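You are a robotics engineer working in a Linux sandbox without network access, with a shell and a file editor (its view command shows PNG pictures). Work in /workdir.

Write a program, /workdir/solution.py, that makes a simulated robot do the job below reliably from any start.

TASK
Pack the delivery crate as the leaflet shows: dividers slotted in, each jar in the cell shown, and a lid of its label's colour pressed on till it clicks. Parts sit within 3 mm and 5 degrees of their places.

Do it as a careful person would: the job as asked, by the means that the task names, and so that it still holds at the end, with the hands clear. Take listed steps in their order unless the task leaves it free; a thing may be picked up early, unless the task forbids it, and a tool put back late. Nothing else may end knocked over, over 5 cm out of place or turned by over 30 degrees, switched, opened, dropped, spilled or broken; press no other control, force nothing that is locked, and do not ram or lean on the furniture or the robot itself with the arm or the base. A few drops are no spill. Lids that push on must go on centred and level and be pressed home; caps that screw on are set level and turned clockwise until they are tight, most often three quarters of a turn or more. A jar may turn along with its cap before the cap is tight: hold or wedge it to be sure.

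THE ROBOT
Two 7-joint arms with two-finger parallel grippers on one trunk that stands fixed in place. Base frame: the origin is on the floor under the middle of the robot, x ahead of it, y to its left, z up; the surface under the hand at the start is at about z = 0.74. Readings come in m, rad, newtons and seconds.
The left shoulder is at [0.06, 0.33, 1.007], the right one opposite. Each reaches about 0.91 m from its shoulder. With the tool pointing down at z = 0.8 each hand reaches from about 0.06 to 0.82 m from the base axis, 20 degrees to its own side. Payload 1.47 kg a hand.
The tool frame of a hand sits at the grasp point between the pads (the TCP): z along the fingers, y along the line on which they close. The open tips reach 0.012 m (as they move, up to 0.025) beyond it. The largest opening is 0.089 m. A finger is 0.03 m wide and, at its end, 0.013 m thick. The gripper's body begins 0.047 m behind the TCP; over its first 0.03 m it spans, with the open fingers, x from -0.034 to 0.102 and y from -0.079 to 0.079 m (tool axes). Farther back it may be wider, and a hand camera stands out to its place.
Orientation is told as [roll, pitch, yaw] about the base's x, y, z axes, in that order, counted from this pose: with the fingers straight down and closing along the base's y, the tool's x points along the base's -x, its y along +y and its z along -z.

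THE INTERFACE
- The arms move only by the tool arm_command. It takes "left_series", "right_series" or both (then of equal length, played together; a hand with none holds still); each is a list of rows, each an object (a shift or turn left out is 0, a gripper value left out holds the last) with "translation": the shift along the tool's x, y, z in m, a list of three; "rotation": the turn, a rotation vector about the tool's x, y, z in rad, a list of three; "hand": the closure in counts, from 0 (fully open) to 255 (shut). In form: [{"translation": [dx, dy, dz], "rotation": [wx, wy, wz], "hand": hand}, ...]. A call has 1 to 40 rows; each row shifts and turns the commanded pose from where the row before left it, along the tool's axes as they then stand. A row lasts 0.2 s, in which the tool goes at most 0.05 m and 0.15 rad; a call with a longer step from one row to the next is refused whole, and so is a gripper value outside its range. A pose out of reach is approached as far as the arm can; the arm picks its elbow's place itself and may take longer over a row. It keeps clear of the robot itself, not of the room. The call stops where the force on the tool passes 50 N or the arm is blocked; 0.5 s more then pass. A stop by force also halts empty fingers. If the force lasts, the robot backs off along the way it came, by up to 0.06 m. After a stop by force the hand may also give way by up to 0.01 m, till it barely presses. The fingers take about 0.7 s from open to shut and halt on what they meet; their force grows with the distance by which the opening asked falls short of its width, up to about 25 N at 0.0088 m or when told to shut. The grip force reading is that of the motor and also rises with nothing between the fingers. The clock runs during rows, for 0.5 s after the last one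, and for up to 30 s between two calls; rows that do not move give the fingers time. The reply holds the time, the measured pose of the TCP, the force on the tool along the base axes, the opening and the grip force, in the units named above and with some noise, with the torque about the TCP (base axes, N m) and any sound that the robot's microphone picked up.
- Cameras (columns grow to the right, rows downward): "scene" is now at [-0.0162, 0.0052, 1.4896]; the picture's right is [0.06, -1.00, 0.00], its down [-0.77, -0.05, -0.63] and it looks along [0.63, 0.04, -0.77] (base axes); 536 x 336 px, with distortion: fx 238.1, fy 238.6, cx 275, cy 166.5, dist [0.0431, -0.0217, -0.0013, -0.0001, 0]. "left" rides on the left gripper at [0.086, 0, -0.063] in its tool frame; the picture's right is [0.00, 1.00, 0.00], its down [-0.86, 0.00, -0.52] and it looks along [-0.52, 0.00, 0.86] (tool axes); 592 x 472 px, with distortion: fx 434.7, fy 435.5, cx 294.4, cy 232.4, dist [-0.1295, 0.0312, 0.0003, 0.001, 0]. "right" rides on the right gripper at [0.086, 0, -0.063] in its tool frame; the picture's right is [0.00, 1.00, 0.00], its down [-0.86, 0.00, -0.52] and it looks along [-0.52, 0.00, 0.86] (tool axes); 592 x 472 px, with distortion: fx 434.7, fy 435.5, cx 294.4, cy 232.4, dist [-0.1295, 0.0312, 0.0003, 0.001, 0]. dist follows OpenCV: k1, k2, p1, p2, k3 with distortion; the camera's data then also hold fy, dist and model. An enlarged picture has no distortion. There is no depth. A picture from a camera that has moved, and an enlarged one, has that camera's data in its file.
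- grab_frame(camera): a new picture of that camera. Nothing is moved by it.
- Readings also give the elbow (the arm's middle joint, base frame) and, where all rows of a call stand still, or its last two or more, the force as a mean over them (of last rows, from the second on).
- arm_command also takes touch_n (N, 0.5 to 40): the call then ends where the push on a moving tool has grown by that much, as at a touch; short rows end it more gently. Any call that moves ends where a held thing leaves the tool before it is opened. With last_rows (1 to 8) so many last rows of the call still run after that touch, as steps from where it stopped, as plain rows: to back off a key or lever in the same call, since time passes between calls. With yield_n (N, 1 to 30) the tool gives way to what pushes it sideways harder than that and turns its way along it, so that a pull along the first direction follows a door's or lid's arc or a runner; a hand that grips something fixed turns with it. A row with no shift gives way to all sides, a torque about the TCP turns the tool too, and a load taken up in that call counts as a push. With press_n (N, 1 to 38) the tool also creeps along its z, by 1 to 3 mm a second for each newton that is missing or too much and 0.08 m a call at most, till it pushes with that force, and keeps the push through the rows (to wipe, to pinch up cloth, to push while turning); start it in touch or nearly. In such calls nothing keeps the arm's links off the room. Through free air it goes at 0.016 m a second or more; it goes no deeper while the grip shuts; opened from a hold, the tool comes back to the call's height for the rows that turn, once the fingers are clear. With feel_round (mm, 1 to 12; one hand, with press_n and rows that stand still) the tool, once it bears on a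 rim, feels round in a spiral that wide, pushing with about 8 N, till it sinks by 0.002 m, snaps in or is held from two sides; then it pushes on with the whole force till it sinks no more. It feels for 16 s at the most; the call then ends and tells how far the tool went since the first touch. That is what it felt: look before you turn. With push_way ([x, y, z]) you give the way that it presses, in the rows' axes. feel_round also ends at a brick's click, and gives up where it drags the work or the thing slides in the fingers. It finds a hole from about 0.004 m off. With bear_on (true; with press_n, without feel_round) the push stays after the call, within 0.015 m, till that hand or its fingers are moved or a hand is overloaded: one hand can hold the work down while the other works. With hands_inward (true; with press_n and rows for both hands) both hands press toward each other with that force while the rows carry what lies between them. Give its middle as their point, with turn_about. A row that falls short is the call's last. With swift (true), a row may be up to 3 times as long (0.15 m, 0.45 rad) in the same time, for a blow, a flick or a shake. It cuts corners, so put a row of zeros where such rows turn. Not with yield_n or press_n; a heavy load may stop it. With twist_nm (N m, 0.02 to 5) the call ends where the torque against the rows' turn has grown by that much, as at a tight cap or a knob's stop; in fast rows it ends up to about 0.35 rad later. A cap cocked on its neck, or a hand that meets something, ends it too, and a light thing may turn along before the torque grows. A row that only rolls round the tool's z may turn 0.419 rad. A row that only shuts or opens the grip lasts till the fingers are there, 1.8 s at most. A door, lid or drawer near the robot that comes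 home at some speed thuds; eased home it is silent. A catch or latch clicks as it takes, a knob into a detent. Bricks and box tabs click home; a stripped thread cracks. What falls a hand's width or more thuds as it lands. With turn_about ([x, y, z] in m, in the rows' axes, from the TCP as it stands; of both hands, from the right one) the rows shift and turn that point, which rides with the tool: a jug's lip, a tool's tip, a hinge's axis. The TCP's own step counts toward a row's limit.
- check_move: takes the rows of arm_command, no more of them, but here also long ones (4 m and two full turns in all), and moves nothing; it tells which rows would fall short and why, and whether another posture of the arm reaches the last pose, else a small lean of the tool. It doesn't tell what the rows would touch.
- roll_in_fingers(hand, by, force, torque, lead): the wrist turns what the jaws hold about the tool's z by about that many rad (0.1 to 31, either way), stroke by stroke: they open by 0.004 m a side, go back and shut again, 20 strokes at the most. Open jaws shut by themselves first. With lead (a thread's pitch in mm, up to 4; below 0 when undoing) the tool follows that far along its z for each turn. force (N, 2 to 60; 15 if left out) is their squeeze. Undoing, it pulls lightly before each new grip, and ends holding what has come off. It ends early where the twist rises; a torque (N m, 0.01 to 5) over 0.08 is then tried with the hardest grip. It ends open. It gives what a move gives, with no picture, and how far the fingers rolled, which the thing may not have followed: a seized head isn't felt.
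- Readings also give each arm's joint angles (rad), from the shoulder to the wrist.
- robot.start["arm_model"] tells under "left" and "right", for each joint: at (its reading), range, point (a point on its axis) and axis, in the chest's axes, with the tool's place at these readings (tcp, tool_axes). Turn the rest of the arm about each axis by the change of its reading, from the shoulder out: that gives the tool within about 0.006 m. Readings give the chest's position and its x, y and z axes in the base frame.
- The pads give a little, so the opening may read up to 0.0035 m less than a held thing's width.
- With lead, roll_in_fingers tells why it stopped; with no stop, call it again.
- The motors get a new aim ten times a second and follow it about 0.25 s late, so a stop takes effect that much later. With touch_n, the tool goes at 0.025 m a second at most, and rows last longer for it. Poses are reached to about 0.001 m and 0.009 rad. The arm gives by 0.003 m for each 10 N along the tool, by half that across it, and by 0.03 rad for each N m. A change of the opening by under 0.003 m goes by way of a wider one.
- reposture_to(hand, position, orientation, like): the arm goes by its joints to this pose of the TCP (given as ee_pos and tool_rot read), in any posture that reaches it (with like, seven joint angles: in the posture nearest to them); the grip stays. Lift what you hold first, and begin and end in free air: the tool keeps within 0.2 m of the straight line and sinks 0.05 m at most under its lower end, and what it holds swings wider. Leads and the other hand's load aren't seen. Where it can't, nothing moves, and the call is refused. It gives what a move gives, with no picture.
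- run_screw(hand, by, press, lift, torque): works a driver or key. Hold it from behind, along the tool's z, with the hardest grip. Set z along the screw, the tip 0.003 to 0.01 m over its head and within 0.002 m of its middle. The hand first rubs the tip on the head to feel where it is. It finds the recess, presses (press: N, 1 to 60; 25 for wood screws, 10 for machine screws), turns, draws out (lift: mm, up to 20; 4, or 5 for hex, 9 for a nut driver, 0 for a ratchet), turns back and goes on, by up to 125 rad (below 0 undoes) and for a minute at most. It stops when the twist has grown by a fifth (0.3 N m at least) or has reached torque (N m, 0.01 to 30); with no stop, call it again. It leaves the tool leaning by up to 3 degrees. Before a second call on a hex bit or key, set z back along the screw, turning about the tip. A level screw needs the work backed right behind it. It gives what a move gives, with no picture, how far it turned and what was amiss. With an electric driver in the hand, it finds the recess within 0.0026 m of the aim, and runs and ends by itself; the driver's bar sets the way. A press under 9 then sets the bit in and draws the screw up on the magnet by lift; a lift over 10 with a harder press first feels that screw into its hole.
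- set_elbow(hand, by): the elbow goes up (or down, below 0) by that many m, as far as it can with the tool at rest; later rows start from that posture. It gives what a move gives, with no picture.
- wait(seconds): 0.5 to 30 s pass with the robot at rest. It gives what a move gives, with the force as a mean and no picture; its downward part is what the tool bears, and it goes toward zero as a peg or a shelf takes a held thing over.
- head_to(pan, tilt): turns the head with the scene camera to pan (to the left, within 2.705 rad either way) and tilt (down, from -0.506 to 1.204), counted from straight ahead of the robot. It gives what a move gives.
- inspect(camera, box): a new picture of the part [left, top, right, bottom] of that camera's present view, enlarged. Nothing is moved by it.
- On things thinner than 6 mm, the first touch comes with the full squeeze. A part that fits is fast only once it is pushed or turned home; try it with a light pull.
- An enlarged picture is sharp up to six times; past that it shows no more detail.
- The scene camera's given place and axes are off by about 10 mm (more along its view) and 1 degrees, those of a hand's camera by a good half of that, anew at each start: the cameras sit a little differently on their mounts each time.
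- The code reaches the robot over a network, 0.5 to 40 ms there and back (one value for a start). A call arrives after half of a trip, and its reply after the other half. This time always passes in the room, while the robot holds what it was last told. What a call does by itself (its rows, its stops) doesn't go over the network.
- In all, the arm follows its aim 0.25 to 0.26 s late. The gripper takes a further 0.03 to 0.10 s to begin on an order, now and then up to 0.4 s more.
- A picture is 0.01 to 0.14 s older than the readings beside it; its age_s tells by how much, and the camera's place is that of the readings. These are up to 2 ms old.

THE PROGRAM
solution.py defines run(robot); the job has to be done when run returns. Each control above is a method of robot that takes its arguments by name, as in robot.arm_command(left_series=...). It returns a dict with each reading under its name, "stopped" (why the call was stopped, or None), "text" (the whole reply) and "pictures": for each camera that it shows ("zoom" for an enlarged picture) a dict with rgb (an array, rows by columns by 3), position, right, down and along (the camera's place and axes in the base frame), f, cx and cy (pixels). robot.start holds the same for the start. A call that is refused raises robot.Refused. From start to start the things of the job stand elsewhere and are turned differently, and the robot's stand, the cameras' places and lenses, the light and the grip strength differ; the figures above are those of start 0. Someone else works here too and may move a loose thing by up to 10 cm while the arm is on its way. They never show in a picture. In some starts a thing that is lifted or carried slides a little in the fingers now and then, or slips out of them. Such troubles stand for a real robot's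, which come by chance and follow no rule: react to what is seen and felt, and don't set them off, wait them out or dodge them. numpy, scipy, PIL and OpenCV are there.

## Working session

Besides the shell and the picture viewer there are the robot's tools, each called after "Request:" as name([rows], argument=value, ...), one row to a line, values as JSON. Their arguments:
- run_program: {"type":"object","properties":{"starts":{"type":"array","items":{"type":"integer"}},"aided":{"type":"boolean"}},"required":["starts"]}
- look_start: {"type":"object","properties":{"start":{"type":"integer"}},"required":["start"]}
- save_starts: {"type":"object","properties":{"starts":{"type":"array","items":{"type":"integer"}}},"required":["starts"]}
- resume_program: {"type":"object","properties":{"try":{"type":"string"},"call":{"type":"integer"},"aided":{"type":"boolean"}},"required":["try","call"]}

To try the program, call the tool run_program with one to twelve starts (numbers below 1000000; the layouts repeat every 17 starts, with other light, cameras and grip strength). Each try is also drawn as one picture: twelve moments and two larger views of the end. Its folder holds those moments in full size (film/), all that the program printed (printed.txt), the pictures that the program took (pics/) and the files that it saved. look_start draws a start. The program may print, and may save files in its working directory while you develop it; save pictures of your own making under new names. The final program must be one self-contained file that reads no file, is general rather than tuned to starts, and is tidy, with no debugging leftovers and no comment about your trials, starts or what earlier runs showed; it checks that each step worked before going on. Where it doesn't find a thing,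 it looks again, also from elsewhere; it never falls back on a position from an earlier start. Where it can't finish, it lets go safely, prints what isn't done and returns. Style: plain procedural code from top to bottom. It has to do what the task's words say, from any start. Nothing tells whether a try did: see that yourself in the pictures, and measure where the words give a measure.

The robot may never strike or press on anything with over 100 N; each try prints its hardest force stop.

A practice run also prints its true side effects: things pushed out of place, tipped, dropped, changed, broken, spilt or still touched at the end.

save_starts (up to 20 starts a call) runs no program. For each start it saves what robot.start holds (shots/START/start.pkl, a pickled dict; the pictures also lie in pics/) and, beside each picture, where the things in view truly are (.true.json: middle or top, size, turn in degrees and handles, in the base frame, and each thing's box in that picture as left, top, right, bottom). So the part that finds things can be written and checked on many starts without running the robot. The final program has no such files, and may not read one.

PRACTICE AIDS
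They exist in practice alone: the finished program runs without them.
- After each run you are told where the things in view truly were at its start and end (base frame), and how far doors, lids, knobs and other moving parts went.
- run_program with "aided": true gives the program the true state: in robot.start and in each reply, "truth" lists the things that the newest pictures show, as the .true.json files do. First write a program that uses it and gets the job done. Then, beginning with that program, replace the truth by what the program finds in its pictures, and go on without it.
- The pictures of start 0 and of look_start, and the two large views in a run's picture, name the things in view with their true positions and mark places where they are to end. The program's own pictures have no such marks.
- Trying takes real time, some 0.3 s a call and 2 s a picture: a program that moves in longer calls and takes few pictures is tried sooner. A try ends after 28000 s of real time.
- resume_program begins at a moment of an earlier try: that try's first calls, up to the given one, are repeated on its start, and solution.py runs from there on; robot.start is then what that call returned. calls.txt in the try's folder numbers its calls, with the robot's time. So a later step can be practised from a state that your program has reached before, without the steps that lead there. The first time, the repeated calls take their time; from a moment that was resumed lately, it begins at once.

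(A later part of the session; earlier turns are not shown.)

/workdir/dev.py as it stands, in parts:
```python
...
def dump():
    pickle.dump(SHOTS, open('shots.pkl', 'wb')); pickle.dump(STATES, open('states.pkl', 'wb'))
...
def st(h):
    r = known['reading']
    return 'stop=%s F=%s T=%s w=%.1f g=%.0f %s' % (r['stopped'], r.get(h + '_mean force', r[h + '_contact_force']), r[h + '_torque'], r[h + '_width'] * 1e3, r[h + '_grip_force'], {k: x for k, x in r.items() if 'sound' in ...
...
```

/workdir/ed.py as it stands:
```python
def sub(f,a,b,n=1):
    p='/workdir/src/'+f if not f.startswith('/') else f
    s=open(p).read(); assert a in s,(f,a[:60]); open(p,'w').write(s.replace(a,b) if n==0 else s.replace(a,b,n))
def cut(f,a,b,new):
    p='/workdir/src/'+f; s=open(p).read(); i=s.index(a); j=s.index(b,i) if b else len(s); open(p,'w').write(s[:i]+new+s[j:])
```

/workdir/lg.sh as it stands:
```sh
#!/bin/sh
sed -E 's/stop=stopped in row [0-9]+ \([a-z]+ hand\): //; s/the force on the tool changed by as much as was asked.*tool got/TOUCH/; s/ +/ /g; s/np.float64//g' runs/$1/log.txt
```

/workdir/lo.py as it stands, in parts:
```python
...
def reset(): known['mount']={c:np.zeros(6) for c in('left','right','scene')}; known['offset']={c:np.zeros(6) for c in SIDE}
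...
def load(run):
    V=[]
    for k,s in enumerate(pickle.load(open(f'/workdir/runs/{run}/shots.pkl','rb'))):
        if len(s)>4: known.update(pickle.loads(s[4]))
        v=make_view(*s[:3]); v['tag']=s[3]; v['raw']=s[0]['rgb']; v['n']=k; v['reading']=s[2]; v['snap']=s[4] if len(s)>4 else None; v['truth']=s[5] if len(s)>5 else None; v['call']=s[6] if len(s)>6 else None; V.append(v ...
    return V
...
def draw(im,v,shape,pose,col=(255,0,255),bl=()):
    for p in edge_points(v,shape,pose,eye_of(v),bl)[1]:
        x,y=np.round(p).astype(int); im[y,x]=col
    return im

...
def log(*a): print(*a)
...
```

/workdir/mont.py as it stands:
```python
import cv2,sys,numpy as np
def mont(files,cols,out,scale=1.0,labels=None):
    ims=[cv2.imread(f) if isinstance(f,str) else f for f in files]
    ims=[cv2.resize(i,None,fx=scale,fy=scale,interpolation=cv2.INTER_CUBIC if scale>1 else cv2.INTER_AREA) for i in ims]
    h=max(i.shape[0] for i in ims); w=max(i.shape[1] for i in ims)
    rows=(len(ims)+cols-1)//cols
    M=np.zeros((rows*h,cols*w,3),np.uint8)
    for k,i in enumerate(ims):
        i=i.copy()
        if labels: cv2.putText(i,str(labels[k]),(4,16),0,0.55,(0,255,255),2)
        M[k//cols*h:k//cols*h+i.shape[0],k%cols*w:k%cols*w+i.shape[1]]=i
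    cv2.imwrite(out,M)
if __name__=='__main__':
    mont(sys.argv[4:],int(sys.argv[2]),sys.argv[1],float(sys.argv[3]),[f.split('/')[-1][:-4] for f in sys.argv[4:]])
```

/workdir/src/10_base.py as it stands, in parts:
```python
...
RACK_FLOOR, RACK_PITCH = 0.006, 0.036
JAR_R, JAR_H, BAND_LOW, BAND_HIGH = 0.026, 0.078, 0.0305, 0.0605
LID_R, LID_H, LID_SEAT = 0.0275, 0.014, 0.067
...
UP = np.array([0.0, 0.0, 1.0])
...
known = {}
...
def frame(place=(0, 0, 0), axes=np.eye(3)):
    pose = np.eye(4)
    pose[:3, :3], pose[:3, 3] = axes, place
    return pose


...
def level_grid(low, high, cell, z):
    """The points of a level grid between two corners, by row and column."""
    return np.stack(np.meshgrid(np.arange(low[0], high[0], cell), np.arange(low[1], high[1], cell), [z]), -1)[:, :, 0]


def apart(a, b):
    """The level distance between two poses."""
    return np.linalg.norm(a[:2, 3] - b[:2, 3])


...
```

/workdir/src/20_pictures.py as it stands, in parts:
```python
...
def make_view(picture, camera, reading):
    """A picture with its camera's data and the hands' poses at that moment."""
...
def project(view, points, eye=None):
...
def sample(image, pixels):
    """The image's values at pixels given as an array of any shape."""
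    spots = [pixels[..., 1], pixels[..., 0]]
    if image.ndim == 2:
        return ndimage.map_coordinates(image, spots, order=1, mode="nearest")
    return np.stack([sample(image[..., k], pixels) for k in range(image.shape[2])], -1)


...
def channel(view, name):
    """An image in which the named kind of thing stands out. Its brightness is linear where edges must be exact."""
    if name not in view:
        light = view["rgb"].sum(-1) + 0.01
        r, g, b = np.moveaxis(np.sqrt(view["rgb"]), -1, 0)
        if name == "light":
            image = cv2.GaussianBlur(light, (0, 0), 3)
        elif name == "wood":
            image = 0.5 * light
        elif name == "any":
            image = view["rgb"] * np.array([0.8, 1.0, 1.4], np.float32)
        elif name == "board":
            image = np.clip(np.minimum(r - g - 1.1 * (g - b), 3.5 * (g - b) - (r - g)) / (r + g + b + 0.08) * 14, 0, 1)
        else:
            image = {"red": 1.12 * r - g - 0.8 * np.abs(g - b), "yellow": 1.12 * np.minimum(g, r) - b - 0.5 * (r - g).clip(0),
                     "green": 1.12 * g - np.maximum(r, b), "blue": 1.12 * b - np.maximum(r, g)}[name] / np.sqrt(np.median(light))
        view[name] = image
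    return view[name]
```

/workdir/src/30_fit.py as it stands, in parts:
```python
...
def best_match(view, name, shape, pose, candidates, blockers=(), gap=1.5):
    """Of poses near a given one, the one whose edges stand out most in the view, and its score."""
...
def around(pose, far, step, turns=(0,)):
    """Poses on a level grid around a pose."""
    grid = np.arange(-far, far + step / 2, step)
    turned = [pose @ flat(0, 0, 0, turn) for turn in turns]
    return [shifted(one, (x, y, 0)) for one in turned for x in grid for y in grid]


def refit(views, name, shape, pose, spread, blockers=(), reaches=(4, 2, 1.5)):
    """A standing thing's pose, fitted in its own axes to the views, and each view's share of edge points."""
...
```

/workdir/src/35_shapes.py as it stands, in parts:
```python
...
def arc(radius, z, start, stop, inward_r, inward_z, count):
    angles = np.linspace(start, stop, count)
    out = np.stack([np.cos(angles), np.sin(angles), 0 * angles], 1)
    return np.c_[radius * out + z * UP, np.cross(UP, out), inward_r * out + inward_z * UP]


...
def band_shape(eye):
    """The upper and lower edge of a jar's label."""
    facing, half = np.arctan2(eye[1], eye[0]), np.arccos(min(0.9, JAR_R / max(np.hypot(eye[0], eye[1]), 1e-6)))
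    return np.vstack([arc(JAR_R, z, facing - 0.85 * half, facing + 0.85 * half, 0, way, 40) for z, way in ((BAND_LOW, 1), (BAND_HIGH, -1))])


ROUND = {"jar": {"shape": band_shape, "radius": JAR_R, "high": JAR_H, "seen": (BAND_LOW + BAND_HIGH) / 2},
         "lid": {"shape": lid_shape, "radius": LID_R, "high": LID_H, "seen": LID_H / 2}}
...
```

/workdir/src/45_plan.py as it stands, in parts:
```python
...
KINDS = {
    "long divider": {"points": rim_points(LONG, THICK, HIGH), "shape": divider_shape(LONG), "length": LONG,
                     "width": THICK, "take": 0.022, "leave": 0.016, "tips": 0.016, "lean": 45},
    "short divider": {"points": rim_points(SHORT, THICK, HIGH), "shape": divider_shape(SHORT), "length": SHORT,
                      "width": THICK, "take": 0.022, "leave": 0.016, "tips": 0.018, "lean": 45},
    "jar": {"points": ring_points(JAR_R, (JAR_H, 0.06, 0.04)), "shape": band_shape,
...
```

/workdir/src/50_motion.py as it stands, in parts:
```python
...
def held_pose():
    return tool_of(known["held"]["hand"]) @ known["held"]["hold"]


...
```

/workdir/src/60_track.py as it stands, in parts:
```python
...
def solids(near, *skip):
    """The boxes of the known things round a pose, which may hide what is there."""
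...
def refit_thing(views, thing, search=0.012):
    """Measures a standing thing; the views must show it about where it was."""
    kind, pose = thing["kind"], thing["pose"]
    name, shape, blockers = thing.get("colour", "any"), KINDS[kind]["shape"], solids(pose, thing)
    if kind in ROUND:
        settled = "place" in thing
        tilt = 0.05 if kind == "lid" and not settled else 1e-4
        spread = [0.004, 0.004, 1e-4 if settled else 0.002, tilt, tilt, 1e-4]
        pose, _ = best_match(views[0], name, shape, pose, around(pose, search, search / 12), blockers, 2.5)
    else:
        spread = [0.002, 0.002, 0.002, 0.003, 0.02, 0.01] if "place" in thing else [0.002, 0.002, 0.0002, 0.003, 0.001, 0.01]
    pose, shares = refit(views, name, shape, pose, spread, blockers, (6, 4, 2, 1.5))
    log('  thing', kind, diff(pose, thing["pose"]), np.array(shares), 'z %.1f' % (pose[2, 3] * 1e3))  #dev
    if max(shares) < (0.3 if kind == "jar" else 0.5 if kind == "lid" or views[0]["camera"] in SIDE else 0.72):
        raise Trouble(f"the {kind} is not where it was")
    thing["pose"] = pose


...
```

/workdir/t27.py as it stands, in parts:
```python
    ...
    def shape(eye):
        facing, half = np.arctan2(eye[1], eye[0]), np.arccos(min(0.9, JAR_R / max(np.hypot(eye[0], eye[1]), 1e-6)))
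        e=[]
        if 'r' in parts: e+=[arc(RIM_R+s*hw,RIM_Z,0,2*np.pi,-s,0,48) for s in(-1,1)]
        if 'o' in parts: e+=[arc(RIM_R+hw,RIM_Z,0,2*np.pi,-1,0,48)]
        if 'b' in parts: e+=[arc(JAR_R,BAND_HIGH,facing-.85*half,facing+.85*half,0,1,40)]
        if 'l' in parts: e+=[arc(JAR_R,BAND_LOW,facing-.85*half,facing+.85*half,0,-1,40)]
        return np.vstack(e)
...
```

```bash
cd /workdir && python3 - <<'E'
from ed import *
sub('10_base.py',"JAR_R, JAR_H, BAND_LOW, BAND_HIGH = 0.026, 0.078, 0.0305, 0.0605","JAR_R, JAR_H, BAND_LOW, BAND_HIGH, RIM_R, RIM_Z = 0.026, 0.078, 0.0305, 0.0605, 0.0226, 0.0762")
sub('20_pictures.py',"""        elif name == "board":""","""        elif name == "glass":
            levels = np.log(view["rgb"] + 0.006)
            image = 0.15 * levels.mean(-1) - 0.3 * levels.std(-1)
        elif name == "board":""")
sub('35_shapes.py','''ROUND = {"jar"''','''def jar_shape(eye):
    """The edges of a jar's pale glass: at its label and on both sides of its rim."""
    label = band_shape(eye) * [1, 1, 1, 1, 1, 1, -1, -1, -1]
    return np.vstack([label] + [arc(RIM_R + s * 0.0011, RIM_Z, 0, 2 * np.pi, -s, 0, 48) for s in (-1, 1)])


ROUND = {"jar"''')
E
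cat > ds3.py <<'E'
from lo import *
import gc
out=[]
for run in sorted(glob.glob('runs/014_*')):
    S=pickle.load(open(run+'/shots.pkl','rb'))
    for k,s in enumerate(S):
        if s[3] in ('view','hover','over') and s[5]:
            kn=pickle.loads(s[4]); known.update(kn); v=make_view(*s[:3])
            if s[3]=='over':
                if not(kn['held'] and kn['held']['thing']['kind']=='jar'): continue
                t=kn['held']['thing']; known['reading']=s[2]; at=held_pose()
            else:
                J=[t for t in kn['things'] if t['kind']=='jar' and 'place' not in t and (np.linalg.norm(project(v,t['pose'][:3,3]+UP*.045)-(296,170))<40 if s[3]=='view' else apart(t['pose'],v['tools'][s[1]])<.015)]
                if not J: continue
                t=J[0]; at=t['pose']
            T=[x for x in s[5] if 'label jar' in x['name'] and np.linalg.norm(np.array(x['centre'])-at[:3,3]-UP*.039)<.03]
            if T: out.append((s,[i for i,x in enumerate(kn['things']) if x is t][0],T[0]))
    del S; gc.collect()
pickle.dump(out,open('tmp/loosejars.pkl','wb')); print(len(out))
E
python3 ds3.py
cat > t30.py <<'E'
from lo import *
D=pickle.load(open('tmp/loosejars.pkl','rb')); rng=np.random.default_rng(0); R={}
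for s,i,T in D:
    known.update(pickle.loads(s[4])); known['reading']=s[2]; v=make_view(*s[:3]); t=known['things'][i]
    c=np.array(T['centre'])-UP*.039; off=np.r_[rng.uniform(-.004,.004,2),0]; 
    for nm,shape,gap in((t['colour'],band_shape,2.5),('glass',jar_shape,1.2)):
        pose=frame(c+off); bl=solids(pose,t)
        pose,_=best_match(v,nm,shape,pose,around(pose,.008,.001),bl,gap)
        pose,sh=refit([v],nm,shape,pose,[.004,.004,.002 if s[3]!='over' else .0005,1e-4,1e-4,1e-4],bl,(4,2,1.5))
        R.setdefault((s[3],s[1]=='scene',shape.__name__),[]).append(np.r_[(pose[:3,3]-c)*1e3,sh])
for k,r in sorted(R.items()):
    r=np.array(r); e=np.hypot(r[:,0],r[:,1])
    print(k,len(r),'mean',np.median(r[:,:3],0),'sd z %.2f'%r[:,2].std(),'med %.2f p90 %.2f max %.1f n>2: %d'%(np.median(e),np.percentile(e,90),e.max(),(e>2).sum()),'share',np.percentile(r[:,3],[0,5,50]))
E
python3 t30.py
```

```text
Traceback (most recent call last):
  File "/workdir/ds3.py", line 13, in <module>
    J=[t for t in kn['things'] if t['kind']=='jar' and 'place' not in t and (np.linalg.norm(project(v,t['pose'][:3,3]+UP*.045)-(296,170))<40 if s[3]=='view' else apart(t['pose'],v['tools'][s[1]])<.015)]
                                                                                                                                                                                  ~~~~~~~~~~^^^^^^
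KeyError: 'scene'
Traceback (most recent call last):
  File "/workdir/t30.py", line 2, in <module>
    D=pickle.load(open('tmp/loosejars.pkl','rb')); rng=np.random.default_rng(0); R={}
                  ~~~~^^^^^^^^^^^^^^^^^^^^^^^^^^
FileNotFoundError: [Errno 2] No such file or directory: 'tmp/loosejars.pkl'
```

```bash
cd /workdir && sed -i "s/if s\[3\] in ('view','hover','over') and s\[5\]:/if s[3] in ('view','hover','over') and s[5] and (s[3]=='over' or s[1]!='scene'):/" ds3.py && python3 ds3.py && python3 t30.py
```

```text
194
('hover', False, 'band_shape') 46 mean [ 0.54 -0.69  1.01] sd z 0.49 med 0.91 p90 1.47 max 1.7 n>2: 0 share [0.79 0.89 0.99]
('hover', False, 'jar_shape') 46 mean [ 0.43 -0.63  1.39] sd z 1.23 med 0.99 p90 3.32 max 12.7 n>2: 8 share [0.25 0.3  0.64]
('over', False, 'band_shape') 50 mean [ 0.33 -0.39  0.34] sd z 0.22 med 0.76 p90 1.45 max 2.6 n>2: 1 share [0.23 0.81 0.92]
('over', False, 'jar_shape') 50 mean [ 0.33 -0.41  0.97] sd z 0.49 med 0.88 p90 1.46 max 7.2 n>2: 1 share [0.29 0.46 0.61]
('over', True, 'band_shape') 50 mean [ 0.33 -0.17  0.01] sd z 0.01 med 0.80 p90 5.56 max 7.3 n>2: 9 share [0.   0.52 0.96]
('over', True, 'jar_shape') 50 mean [ 0.76 -0.14  0.01] sd z 0.01 med 1.04 p90 6.02 max 7.8 n>2: 13 share [0.   0.59 0.82]
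('view', False, 'band_shape') 48 mean [ 0.37 -0.72  0.71] sd z 0.41 med 0.92 p90 1.42 max 2.7 n>2: 2 share [0.85 0.88 0.99]
('view', False, 'jar_shape') 48 mean [ 0.24 -0.57  0.82] sd z 0.99 med 1.07 p90 5.01 max 10.3 n>2: 10 share [0.27 0.31 0.57]
```

```bash
cd /workdir && python3 - <<'E'
from ed import *
sub('60_track.py','''    name, shape, blockers = thing.get("colour", "any"), KINDS[kind]["shape"], solids(pose, thing)
    if kind in ROUND:
        settled = "place" in thing
''','''    name, shape, blockers = thing.get("colour", "any"), KINDS[kind]["shape"], solids(pose, thing)
    if kind in ROUND:
        settled = "place" in thing
        if settled and kind == "jar":
            # In the crate's shade the shiny label loses its colour.
            name, shape = "glass", jar_shape
''')
E
./lg.sh 014_start34 | awk '($1>600 && $1<700) || ($1>860 && $1<990) || ($1>1640 && $1<1740)' | grep -v found | cut -c1-170; ./lg.sh 014_start36 | awk '($1>1600 && $1<1660)' | cut -c1-170
```

```text
 609.2 #360 thing lid [1.6 1.93 0.36 0.35 0.26 0. ] [0.9] z 742.4
 609.2 #360 grasp lid yellow right [ 469.6 -338.07 765.86] lean 0 yaw -90
 618.0 #364 thing lid [ 0.63 1.06 1.52 -0.24 -0.19 -0. ] [0.88] z 743.9
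 629.5 #368 shut [-0.57 0.77 0.96] False stop=None F=[-1.32, -0.08, 0.43] T=[0.06, 0.3, -0.02] w=57.5 g=26 
 635.5 #370 SLIP lid [537.88 41.37 853.99 0.22 -0.2 -83.23] stop=None F=[0.17, 0.21, 0.11] T=[0.02, 0.0, 0.0] w=0.1 g=20 
 635.5 #370 TROUBLE it slipped out of the fingers None 
 641.1 #373 crate [-0.35 2.82 -0.92] [0.9]
 648.5 #380 short [ 4.33 1.2 2.58 0.03 -0.37 0.29] [0.113, 0.763, 0.058, 0.705, -0.04, 1.669, -1.414]
 690.3 #395 thing lid [-1.12 3.54 0.42 0.98 -0.39 0. ] [0.94] z 742.4
 690.3 #395 grasp lid yellow right [ 586.88 -387.46 765.92] lean 0 yaw -135
 697.6 #399 thing lid [0.6 0.86 1.34 0.07 0.31 0.01] [0.86] z 743.8
 860.8 #503 crate [ 0.1 0.06 -0.01] [0.83 0.91]
 860.8 #503 thing lid [-0.87 -0.99 0.02 -0. -0. 0. ] [0.95 0.91] z 815.0
 860.8 #503 PLACED lid green [ 0.96 -0.23 0.13 -0. -0. ] 1.0 0.0
 868.3 #507 thing lid [ 0.55 0.53 1. -0.52 -0.27 -0. ] [0.94] z 743.0
 868.3 #507 grasp lid blue right [ 471.55 -444.47 766.5 ] lean 0 yaw -135
 876.4 #511 thing lid [0.6 1.25 1.26 0.75 0.06 0. ] [0.9] z 744.3
 881.7 #514 TROUBLE the fingers met something stopped in row 7 (right hand): TOUCH snap
 886.7 #517 crate [-0.14 0.14 0.04] [0.9]
 909.3 #534 short [ 2.25 2.04 2.62 -0.28 0.23 0.2 ] [-0.654, -0.593, 0.002, 2.328, -0.005, 1.405, -2.227]
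 940.4 #538 short [ 1.63 -2.21 -4.94 -0.05 0.13 -0.24] [-0.108, 0.881, 0.454, 0.977, -0.534, 1.461, -1.002]
 942.9 #541 thing lid [-1.87 -0.38 0.76 0.35 -0.07 -0. ] [0.93] z 742.8
 942.9 #541 grasp lid blue right [ 703.13 -340.38 766.26] lean 0 yaw -180
 949.6 #543 short [-3.17 -3.4 0.92 0.01 -0.11 0.19] [-0.264, 0.695, 0.347, 1.354, -0.243, 1.134, 0.106]
 956.0 #547 thing lid [ 0.56 0.73 0.87 -0.46 1.84 0.01] [0.88] z 743.6
 962.9 #551 shut [ 0.08 -0.48 0.26] False stop=None F=[-0.02, 0.08, -0.04] T=[-0.02, 0.0, 0.01] w=54.7 g=26 
 968.9 #555 held [ 0.64 -0.2 0.24 -0. 0.27 0. ] [0.9]
 968.9 #555 crate [ 0.08 -0.16 0.02] [0.89 0.81]
 968.9 #555 thing jar [ 0.08 -1.58 0.01 0. 0. -0. ] [0.65 0.71] z 748.0
 976.7 #559 press 2 [ 0.61 0.49 0.39 0.16 -0.09 0.11] 7, -0.2] T=[-0.04, -0.02, 0.0] w=54.7 g=26 {'heard': 'snap'}
 979.0 #560 press 12 [ 1.71 1.39 -0.11 0.25 -0.16 0.11] ool got F=[-0.4, 0.2, 0.7] T=[0.02, 0.0, -0.01] w=54.7 g=26 
 986.5 #567 crate [ 0.08 0.01 -0.01] [0.8 0.9]
 986.5 #567 thing lid [-0.84 -0.32 0. -0. 0. 0. ] [0.97 0.81] z 815.0
 986.5 #567 PLACED lid blue [ 0.52 1.08 0.12 -0. -0. ] 1.2 0.0
1666.9 #946 short [-1.91 0.37 -3.89 0.06 -0.11 -0.01] [-0.55, -0.136, 0.688, 2.356, -0.154, 0.923, -1.344]
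1669.4 #949 thing lid [ 5.07 -1.21 0.6 0.08 -0.07 0. ] [0.86] z 742.6
1669.4 #949 grasp lid yellow right [ 473.07 -359.21 766.1 ] lean 0 yaw -180
1679.3 #953 thing lid [0.3 1.44 1.48 0.59 0.22 0. ] [0.89] z 744.1
1686.3 #957 shut [0.29 0.09 1.03] False stop=None F=[0.13, 0.07, 0.13] T=[0.04, -0.01, 0.01] w=54.9 g=26 
1689.1 #958 TROUBLE there is no room for the hand None 
1692.8 #960 crate [0. 0.12 0.08] [0.86]
1692.8 #960 TROUBLE there is no room for the hand None 
1692.8 #961 crate [-0. -0.01 0. ] [0.85]
1692.8 #961 TROUBLE there is no room for the hand None 
1692.8 #961 FAILED lid yellow there is no room for the hand
1722.8 #971 thing lid [3.07 1.4 0.73 0.53 0.34 0. ] [0.91] z 742.7
1722.8 #971 grasp lid blue right [ 471.07 -443.6 766.23] lean 0 yaw -157
1732.1 #975 thing lid [1.1 0.05 1.37 0.03 0.04 0. ] [0.84] z 744.1
1737.2 #978 TROUBLE the fingers met something stopped in row 7 (right hand): TOUCH 
1605.7 #930 thing lid [ 1.74 3.41 -0.51 0.08 -0.76 0. ] [0.93] z 741.5
1605.7 #930 grasp lid yellow right [ 481.74 -519.59 764.99] lean 0 yaw -135
1613.5 #934 thing lid [-0.13 -0.27 -0.21 -0.05 0.16 -0. ] [0.89] z 741.3
1620.3 #938 shut [-0.39 0.01 0.04] False stop=None F=[0.17, -0.15, -0.02] T=[0.01, -0.02, 0.03] w=54.6 g=28 
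1628.4 #941 short [-2.68 1.3 -2.91 -0.1 -0.24 0.22] [-1.426, -0.77, 1.895, 1.815, 0.794, 1.173, -0.569]
1629.9 #944 held [-0.31 0.13 -0.25 -0.01 -0.57 -0. ] [0.79]
1629.9 #944 crate [ 0.1 -0.02 0.15] [0.39 0.54]
1629.9 #944 TROUBLE the crate is not where it was None snap
1634.2 #946 crate [-0.11 0.06 0.02] [0.81]
1639.9 #948 short [-0.94 0.99 3.11 0.26 -0.29 0.3 ] [-1.421, -0.74, 1.897, 1.826, 0.775, 1.155, -0.565]
1641.5 #951 held [-0.04 -0.13 0.12 -0.01 0.06 0. ] [0.8]
1641.5 #951 crate [ 0.04 -0.01 0.06] [0.4 0.55]
1641.5 #951 TROUBLE the crate is not where it was None snap
1645.8 #953 crate [-0.01 0.01 0. ] [0.81]
1651.5 #955 short [-6.23 1.83 1.49 -0.08 0.23 0.53] [-1.426, -0.717, 1.92, 1.831, 0.745, 1.15, -0.545]
1653.0 #958 held [ 0.34 0.04 0.24 -0.01 0.05 0. ] [0.87]
1653.0 #958 crate [ 0.1 -0.07 0.1 ] [0.43 0.54]
1653.0 #958 TROUBLE the crate is not where it was None snap
1653.0 #958 FAILED lid yellow the crate is not where it was
```

```bash
cd /workdir && cat > sh2.py <<'E'
# python3 sh2.py RUN scale cols call call ...   shows views by call number with known things drawn
from lo import *
S=pickle.load(open(f'runs/{sys.argv[1]}/shots.pkl','rb')); ims=[];labs=[]
calls=[c for c in sys.argv[4:]]
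for s in S:
    if str(s[6]) in calls or str(s[6])+'d' in calls or any('-' in c and int(c.split('-')[0])<=s[6]<=int(c.split('-')[1]) for c in calls):
        known.update(pickle.loads(s[4])); known['reading']=s[2]; v=make_view(*s[:3]); im=s[0]['rgb'][...,::-1].copy()
        if str(s[6])+'d' in calls:
            for t in known['things']:
                if t['kind']=='leaflet': continue
                p=held_pose() if known['held'] and known['held']['thing'] is t else t['pose']
                try: draw(im,v,crate_shape if t['kind']=='crate' else KINDS[t['kind']]['shape'],p,bl=solids(p,t))
                except Exception as e: print(e)
        ims.append(im); labs.append('%d %s'%(s[6],s[3]))
mont(ims,int(sys.argv[3]),'tmp/a.png',float(sys.argv[2]),labs)
E
python3 sh2.py 014_start34 0.9 3 360 364 373 376-379 507 511 971 975; cp tmp/a.png tmp/b.png; python3 sh2.py 014_start36 1 2 943d 944d; grep -A3 -E '^#(368|369|370) ' runs/014_start34/text.txt | cut -c1-700
```

```text
#368 arm_command {'right_series': 3} 
 clock: 629.5
left_ee_pos: [0.2999, 0.5202, 1.0493]
left_tool_rot: [0.002, -0.002, 1.567]
--
#369 arm_command {'right_series': 11} 
 clock: 632.2
left_ee_pos: [0.3, 0.5202, 1.0493]
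left_tool_rot: [0.002, -0.002, 1.567]
--
#370 arm_command {'right_series': 13} 
 clock: 635.5
left_ee_pos: [0.2999, 0.5202, 1.0494]
left_tool_rot: [0.002, -0.002, 1.567]
```

View /workdir/tmp/b.png

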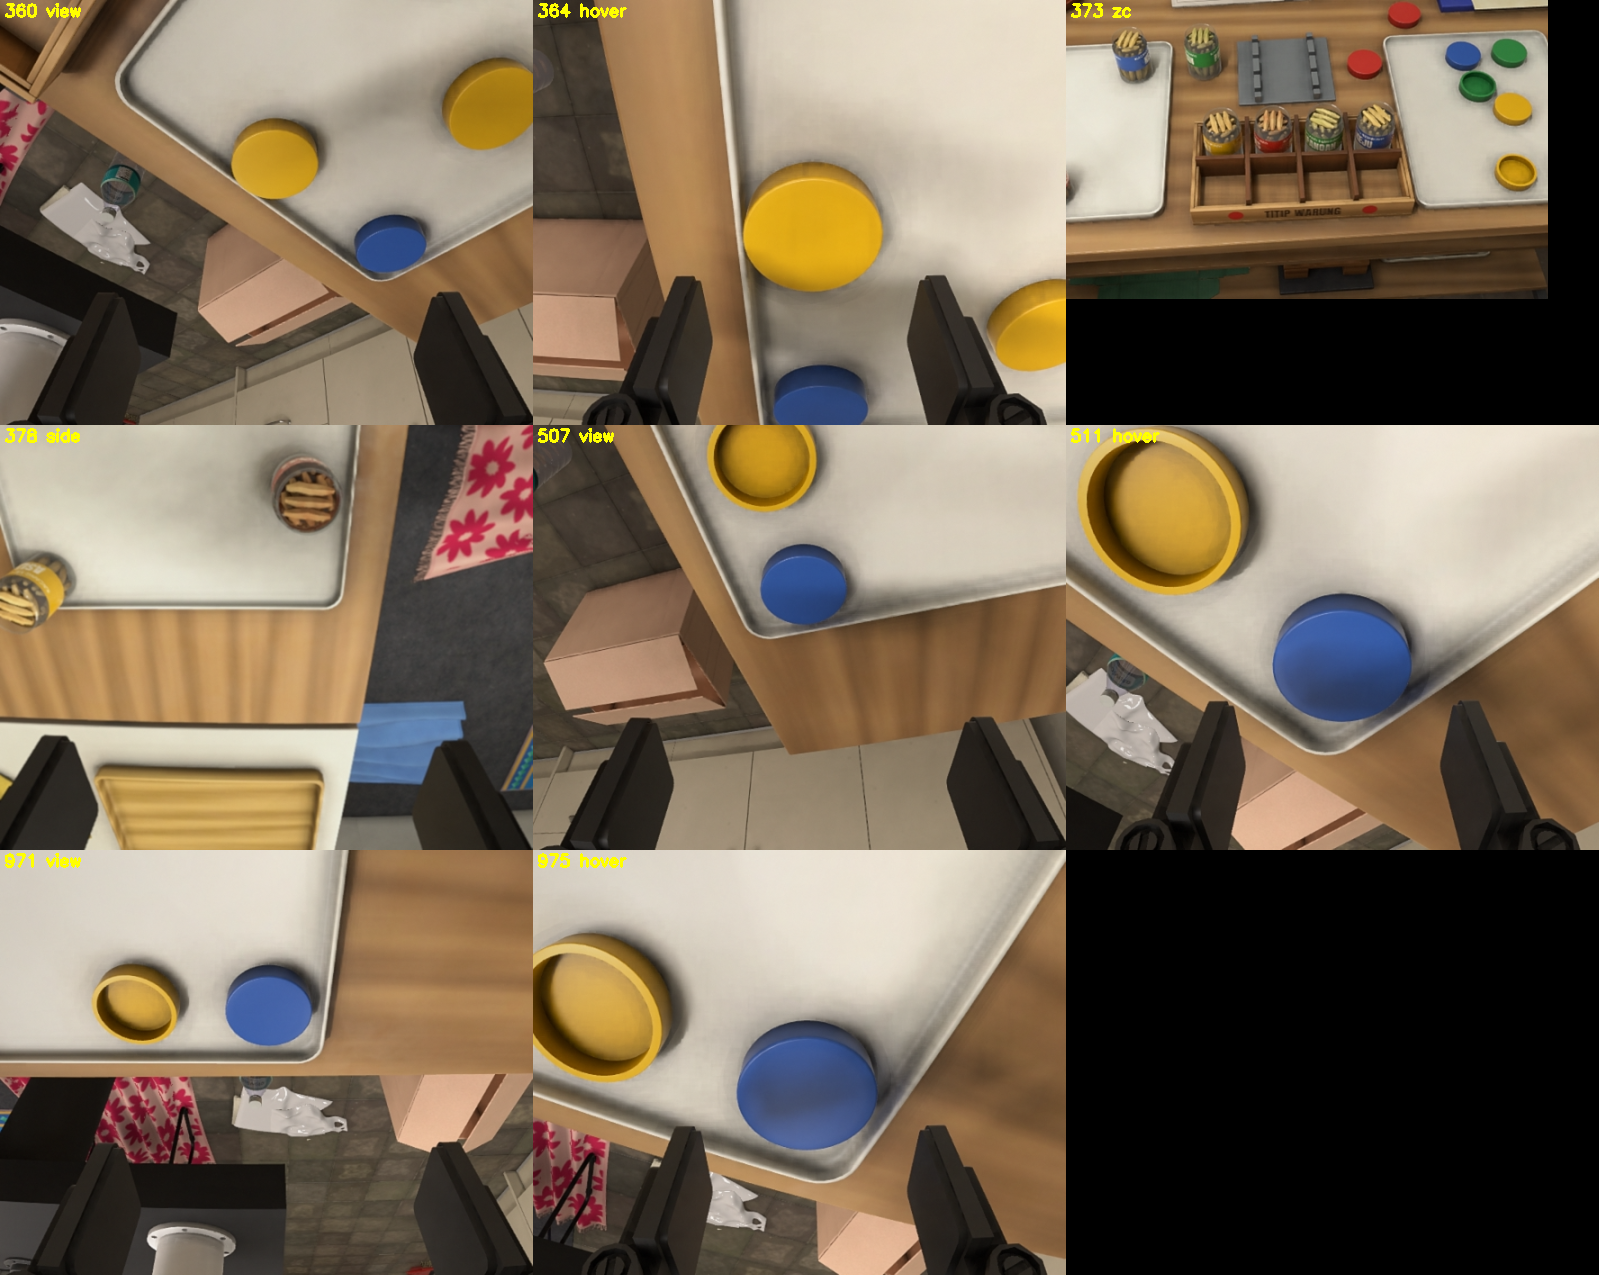

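View /workdir/tmp/a.png

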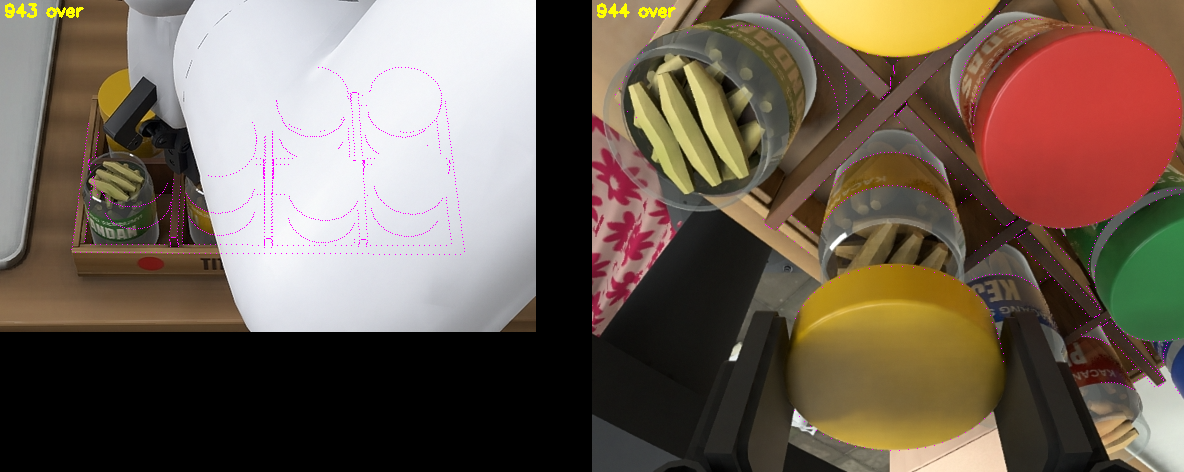

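```bash
cd /workdir && ./lg.sh 014_start48 | awk '($1>560 && $1<630) || ($1>850 && $1<1030)' | grep -v found | cut -c1-170; python3 - <<'E'
import re
def show(run,calls):
    t=open(f'/workdir/runs/{run}/text.txt').read()
    for c in calls:
        m=re.search(r'^#%d .*?(?=^#\d)'%c,t,re.S|re.M).group(0)
        print('#',c,[l for l in m.split('\n') if l.startswith(('right_ee','right_width','right_tool','stopped','heard'))])
show('014_start34',[514,978,1012,1042]); show('014_start48',[527,528,529,586])
E
```

```text
 561.3 #345 thing jar [ 0.32 -0.83 1.53 -0. -0. 0. ] [1.] z 745.0
 568.3 #349 shut [0.17 0.22 0.5 ] False stop=None F=[-0.11, 0.11, 0.38] T=[0.03, -0.02, -0.03] w=52.3 g=23 
 572.9 #353 held [ 0.28 0.14 -0.48 -0.02 0.11 0. ] [0.83 0.97]
 572.9 #353 crate [-0.06 -0.19 -0.01] [0.95 0.79]
 577.3 #357 crate [-0.02 -0.11 -0.01] [0.8 0.93]
 584.0 #361 down [ 0.33 0.13 0.58 -0.24 0.09 0.09] False True got F=[0.6, -0.3, -1.2] T=[-0.05, -0.01, -0.02] w=52.3 g=24 
 591.9 #368 crate [-0.05 0.31 0.09] [0.36 0.92]
 591.9 #368 thing jar [-5.47 8.89 0. -0. 0. -0. ] [0.46 0.19] z 748.0
 591.9 #368 PLACED jar blue [ 8.66 5.36 0.07 0. -0. ] 10.2 0.0
 591.9 #368 grasp jar blue left [461.77 130.35 818.1 ] lean 0 yaw 134
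 599.5 #372 thing jar [ 0.5 -3.05 -0. 0. 0. -0. ] [0.42] z 748.0
 606.3 #376 shut [0.83 0.93 1.11] False stop=None F=[-0.08, -0.06, -0.08] T=[0.01, -0.01, 0.03] w=51.5 g=23 
 610.0 #379 down [ 0.14 -0.26 -0.22 0.07 -0.24 0. ] False True tool got F=[0.0, 0.2, 0.0] T=[0.01, 0.03, 0.02] w=51.5 g=23 
 617.9 #386 crate [ 0.03 -0.03 -0.02] [0.7 0.93]
 617.9 #386 thing jar [-0.96 3.47 0. -0. 0. -0. ] [0.39 0.25] z 748.0
 617.9 #386 PLACED jar blue [ 3.29 0.57 0.07 0. -0. ] 3.3 0.0
 617.9 #386 grasp jar blue left [466.56 124.89 818.1 ] lean 0 yaw 134
 625.1 #390 thing jar [ 2.89 -3.4 -0. 0. 0. -0. ] [0.2] z 748.0
 625.1 #390 TROUBLE the jar is not where it was None 
 851.9 #514 crate [ 0.07 -0.01 -0.04] [0.9 0.9]
 851.9 #514 thing lid [-0.06 0.2 0. -0. 0. 0. ] [0.55 0.84] z 815.0
 851.9 #514 PLACED lid blue [-0.06 -0.41 0.07 0. -0. ] 0.4 0.0
 862.0 #519 thing lid [3.49 0.35 0.7 1.05 0.51 0. ] [0.9] z 742.7
 862.0 #519 grasp lid green right [ 471.49 -396.65 766.2 ] lean 0 yaw -90
 870.3 #523 thing lid [ 1.07 0.76 1.44 -1.12 0.07 0.01] [0.93] z 744.1
 881.6 #527 shut [-0.41 0.09 -0.26] False stop=None F=[-0.97, 0.1, 0.43] T=[-0.08, 0.04, 0.04] w=57.6 g=24 
 888.0 #529 SLIP lid [466.25 50.22 854.44 0.19 0.17 -97.41] stop=None F=[-0.14, 0.4, -0.22] T=[-0.02, -0.01, -0.01] w=0.1 g=18 
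 888.0 #529 TROUBLE it slipped out of the fingers None snap
 895.0 #532 short [-3.95 3.4 2.27 -0.13 -0.11 -0.19] [0.126, -0.763, -0.55, 2.327, -0.372, 1.501, -1.834]
 898.0 #535 crate [ 0.56 6.5 -0.72] [0.83]
 902.2 #539 short [ 1.88 0.71 -4.44 0.03 -0. 0.3 ] [0.115, -0.056, -0.049, 1.887, -0.002, 1.311, -1.497]
 946.9 #557 thing lid [-6.45 2.73 -0.35 7.9 -0.58 -0. ] [0.38] z 741.7
 946.9 #557 TROUBLE the lid is not where it was None snap
 949.9 #559 crate [ 0.02 -0.18 -0. ] [0.81]
 996.6 #579 thing lid [-2.26 0.4 -0.29 8.37 -0.29 0. ] [0.84] z 741.7
 996.6 #579 grasp lid green right [ 627.74 -375.6 765.21] lean 0 yaw -173
1004.7 #583 thing lid [ 1.64 2.25 3.44 2.22 -0.04 0.01] [0.89] z 745.1
1009.9 #586 TROUBLE the fingers met something stopped in row 7 (right hand): TOUCH snap
1009.9 #586 FAILED lid green the fingers met something
1024.6 #593 thing lid [-10.88 -5.62 0.03 -0.36 -0.06 0. ] [0.17] z 742.0
1024.6 #593 TROUBLE the lid is not where it was None snap
# 514 ['right_ee_pos: [0.4722, -0.4428, 0.7735]', 'right_tool_rot: [0.001, -0.002, -2.356]', 'right_width: 0.0662', "stopped in row 7 (right hand): the force on the tool changed by as much as was asked; the commanded pose now lies on the row's line, as far along as the tool got"]
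# 978 ['right_ee_pos: [0.4716, -0.4424, 0.7735]', 'right_tool_rot: [0.0, -0.002, -2.751]', 'right_width: 0.0658', "stopped in row 7 (right hand): the force on the tool changed by as much as was asked; the commanded pose now lies on the row's line, as far along as the tool got"]
# 1012 ['right_ee_pos: [0.4724, -0.4429, 0.7726]', 'right_tool_rot: [0.002, -0.005, -1.964]', 'right_width: 0.0664', "stopped in row 7 (right hand): the force on the tool changed by as much as was asked; the commanded pose now lies on the row's line, as far along as the tool got"]
# 1042 ['right_ee_pos: [0.474, -0.4438, 0.773]', 'right_tool_rot: [0.0, 0.087, 2.358]', 'right_width: 0.0659', "stopped in row 8 (right hand): the force on the tool changed by as much as was asked; the commanded pose now lies on the row's line, as far along as the tool got"]
# 527 ['right_ee_pos: [0.4716, -0.3963, 0.7674]', 'right_tool_rot: [-0.005, 0.002, -1.569]', 'right_width: 0.0576']
# 528 ['right_ee_pos: [0.4707, -0.3976, 0.8782]', 'right_tool_rot: [-0.003, 0.0, -1.574]', 'right_width: 0.0595']
# 529 ['right_ee_pos: [0.4657, 0.0497, 0.8777]', 'right_tool_rot: [0.0, 0.007, -1.7]', 'right_width: 0.0001']
# 586 ['right_ee_pos: [0.6291, -0.3733, 0.7721]', 'right_tool_rot: [-0.002, 0.004, -3.013]', 'right_width: 0.0666', "stopped in row 7 (right hand): the force on the tool changed by as much as was asked; the commanded pose now lies on the row's line, as far along as the tool got"]
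```

```bash
cd /workdir && cat > t31.py <<'E'
from lo import *
ims=[]
for k in range(17):
    reset(); st=pickle.load(open(f'shots/{k}/start.pkl','rb')); v=make_view(st['pictures']['scene'],'scene',st)
    g=level_grid((0.3,-0.75),(1.0,0.75),0.003,.754); im=sample(st['pictures']['scene']['rgb'].astype(np.float32),project(v,g))
    ims.append(np.ascontiguousarray(im.transpose(1,0,2)[::-1,::-1,::-1]).astype(np.uint8))
mont(ims,3,'tmp/a.png',1,[str(k) for k in range(17)])
E
python3 t31.py
```

```text
(no output)
```

View /workdir/tmp/a.png

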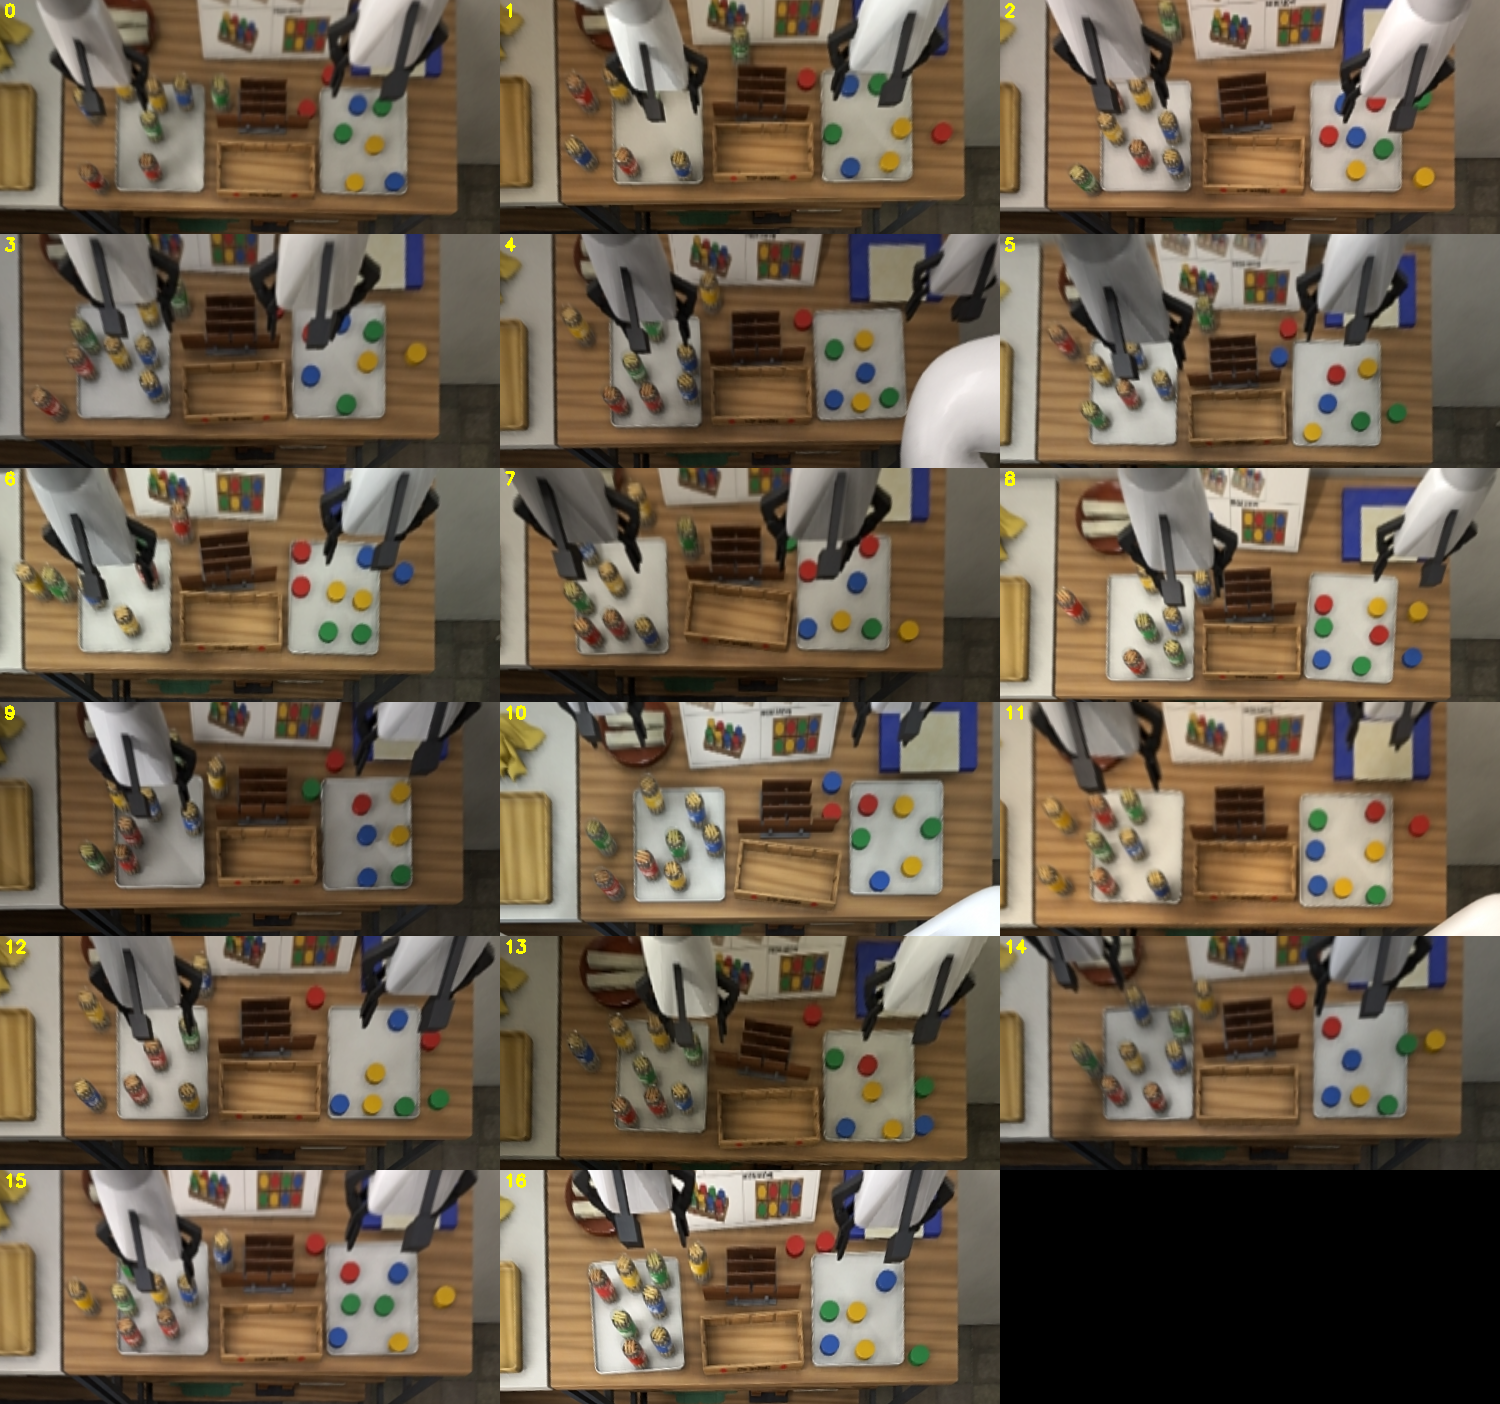

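```bash
cd /workdir && ./lg.sh 014_start39 | awk '($1>230 && $1<320)' | grep -v found | cut -c1-170;  python3 sh2.py 014_start39 0.9 3 139-168; cp tmp/a.png tmp/b.png;  python3 sh2.py 014_start48 0.9 3 49-62 579 583; python3 - <<'E'
import pickle
S=pickle.load(open('/workdir/runs/014_start39/shots.pkl','rb'))
for s in S:
    if 143<s[6]<150: print(s[6],[t for t in s[5] if 'short' in t['name']])
S=pickle.load(open('/workdir/runs/014_start48/shots.pkl','rb'))
print([t for t in S[20][5] if 'lid' in t['name']])
E
```

```text
 233.8 #133 thing short divider [-0.8 0.09 -0.04 -0. -0.06 -0.21] [0.94] z 745.9
 233.8 #133 grasp short divider None left [656.65 87.66 788.91] lean 0 yaw 93
 240.7 #137 thing short divider [-0.15 -0.2 0.01 -0. 0.04 0.04] [0.91] z 745.9
 247.8 #141 shut [-0.38 0.44 0.23] False stop=None F=[-0.11, 0.17, 0.14] T=[0.05, 0.0, 0.01] w=6.1 g=27 
 252.5 #143 SLIP short divider [568.04 39.11 852.85 -0.08 -0.45 137.91] the held thing left the tool; the commanded pose is now the measured one F=[-0.7, -0.9, 0.2] T=[0.
 252.5 #143 TROUBLE it slipped out of the fingers stopped in row 8 (left hand): the held thing left the tool; the commanded pose is now the measured one thud
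 257.8 #146 crate [-0.36 0.12 0.01] [0.97]
 257.8 #146 thing short divider [ 1.49 0.03 0.02 -0.01 0. 0.53] [0.63] z 745.9
 257.8 #146 thing short divider [ 2.18 0.88 0.03 -0. 0. 0.3 ] [0.54] z 745.9
 257.8 #146 thing short divider [ 0.01 -0.01 0. -0. -0. 0.04] [0.99] z 746.0
 278.5 #156 short [1.34 0.78 2.93 0. 0.02 0.07] [-0.707, -0.59, 0.028, 2.323, 0.016, 1.407, -2.255]
 315.1 #168 thing short divider [-1.02 1.69 -0.01 -0. -0.01 -0.16] [0.31] z 745.9
 315.1 #168 TROUBLE the short divider is not where it was None thud
 319.6 #170 crate [-0.05 -0. -0. ] [0.96]
 319.6 #170 thing short divider [ 2.26 0.04 0.03 -0.01 0.01 0.53] [0.62] z 745.9
 319.6 #170 thing short divider [ 2.08 0.86 0.03 -0. 0. 0.27] [0.54] z 745.9
 319.6 #170 thing short divider [-0.05 -0.02 0. -0. -0. 0.01] [0.98] z 746.0
146 [{'name': 'short divider', 'centre': [0.464, 0.11, 0.769], 'size': [0.14, 0.006, 0.042], 'yaw': 2.0, 'tilt': 0, 'foot_top_z': [0.748, 0.79]}, {'name': 'short divider', 'centre': [0.658, 0.079, 0.763], 'size': [0.14, 0.006, 0.042], 'yaw': -80.0, 'tilt': 90, 'foot_top_z': [0.76, 0.766]}, {'name': 'short divider', 'centre': [0.695, 0.057, 0.767], 'size': [0.14, 0.006, 0.042], 'yaw': -87.0, 'tilt': 0, 'foot_top_z': [0.746, 0.788]}]
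147 [{'name': 'short divider', 'centre': [0.464, 0.11, 0.769], 'size': [0.14, 0.006, 0.042], 'yaw': 2.0, 'tilt': 0, 'foot_top_z': [0.748, 0.79]}, {'name': 'short divider', 'centre': [0.658, 0.079, 0.763], 'size': [0.14, 0.006, 0.042], 'yaw': -80.0, 'tilt': 90, 'foot_top_z': [0.76, 0.766]}, {'name': 'short divider', 'centre': [0.695, 0.057, 0.767], 'size': [0.14, 0.006, 0.042], 'yaw': -87.0, 'tilt': 0, 'foot_top_z': [0.746, 0.788]}]
148 [{'name': 'short divider', 'centre': [0.464, 0.11, 0.769], 'size': [0.14, 0.006, 0.042], 'yaw': 2.0, 'tilt': 0, 'foot_top_z': [0.748, 0.79]}, {'name': 'short divider', 'centre': [0.658, 0.079, 0.763], 'size': [0.14, 0.006, 0.042], 'yaw': -80.0, 'tilt': 90, 'foot_top_z': [0.76, 0.766]}, {'name': 'short divider', 'centre': [0.695, 0.057, 0.767], 'size': [0.14, 0.006, 0.042], 'yaw': -87.0, 'tilt': 0, 'foot_top_z': [0.746, 0.788]}]
[{'name': 'yellow jar lid', 'centre': [0.5, -0.315, 0.751], 'size': [0.055, 0.055, 0.014], 'yaw': -90.0, 'tilt': 0, 'foot_top_z': [0.744, 0.758]}, {'name': 'red jar lid', 'centre': [0.7, -0.231, 0.751], 'size': [0.055, 0.055, 0.014], 'yaw': -90.0, 'tilt': 0, 'foot_top_z': [0.744, 0.758]}, {'name': 'green jar lid', 'centre': [0.646, -0.449, 0.752], 'size': [0.055, 0.055, 0.014], 'yaw': 0.0, 'tilt': 0, 'foot_top_z': [0.745, 0.759]}]
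```

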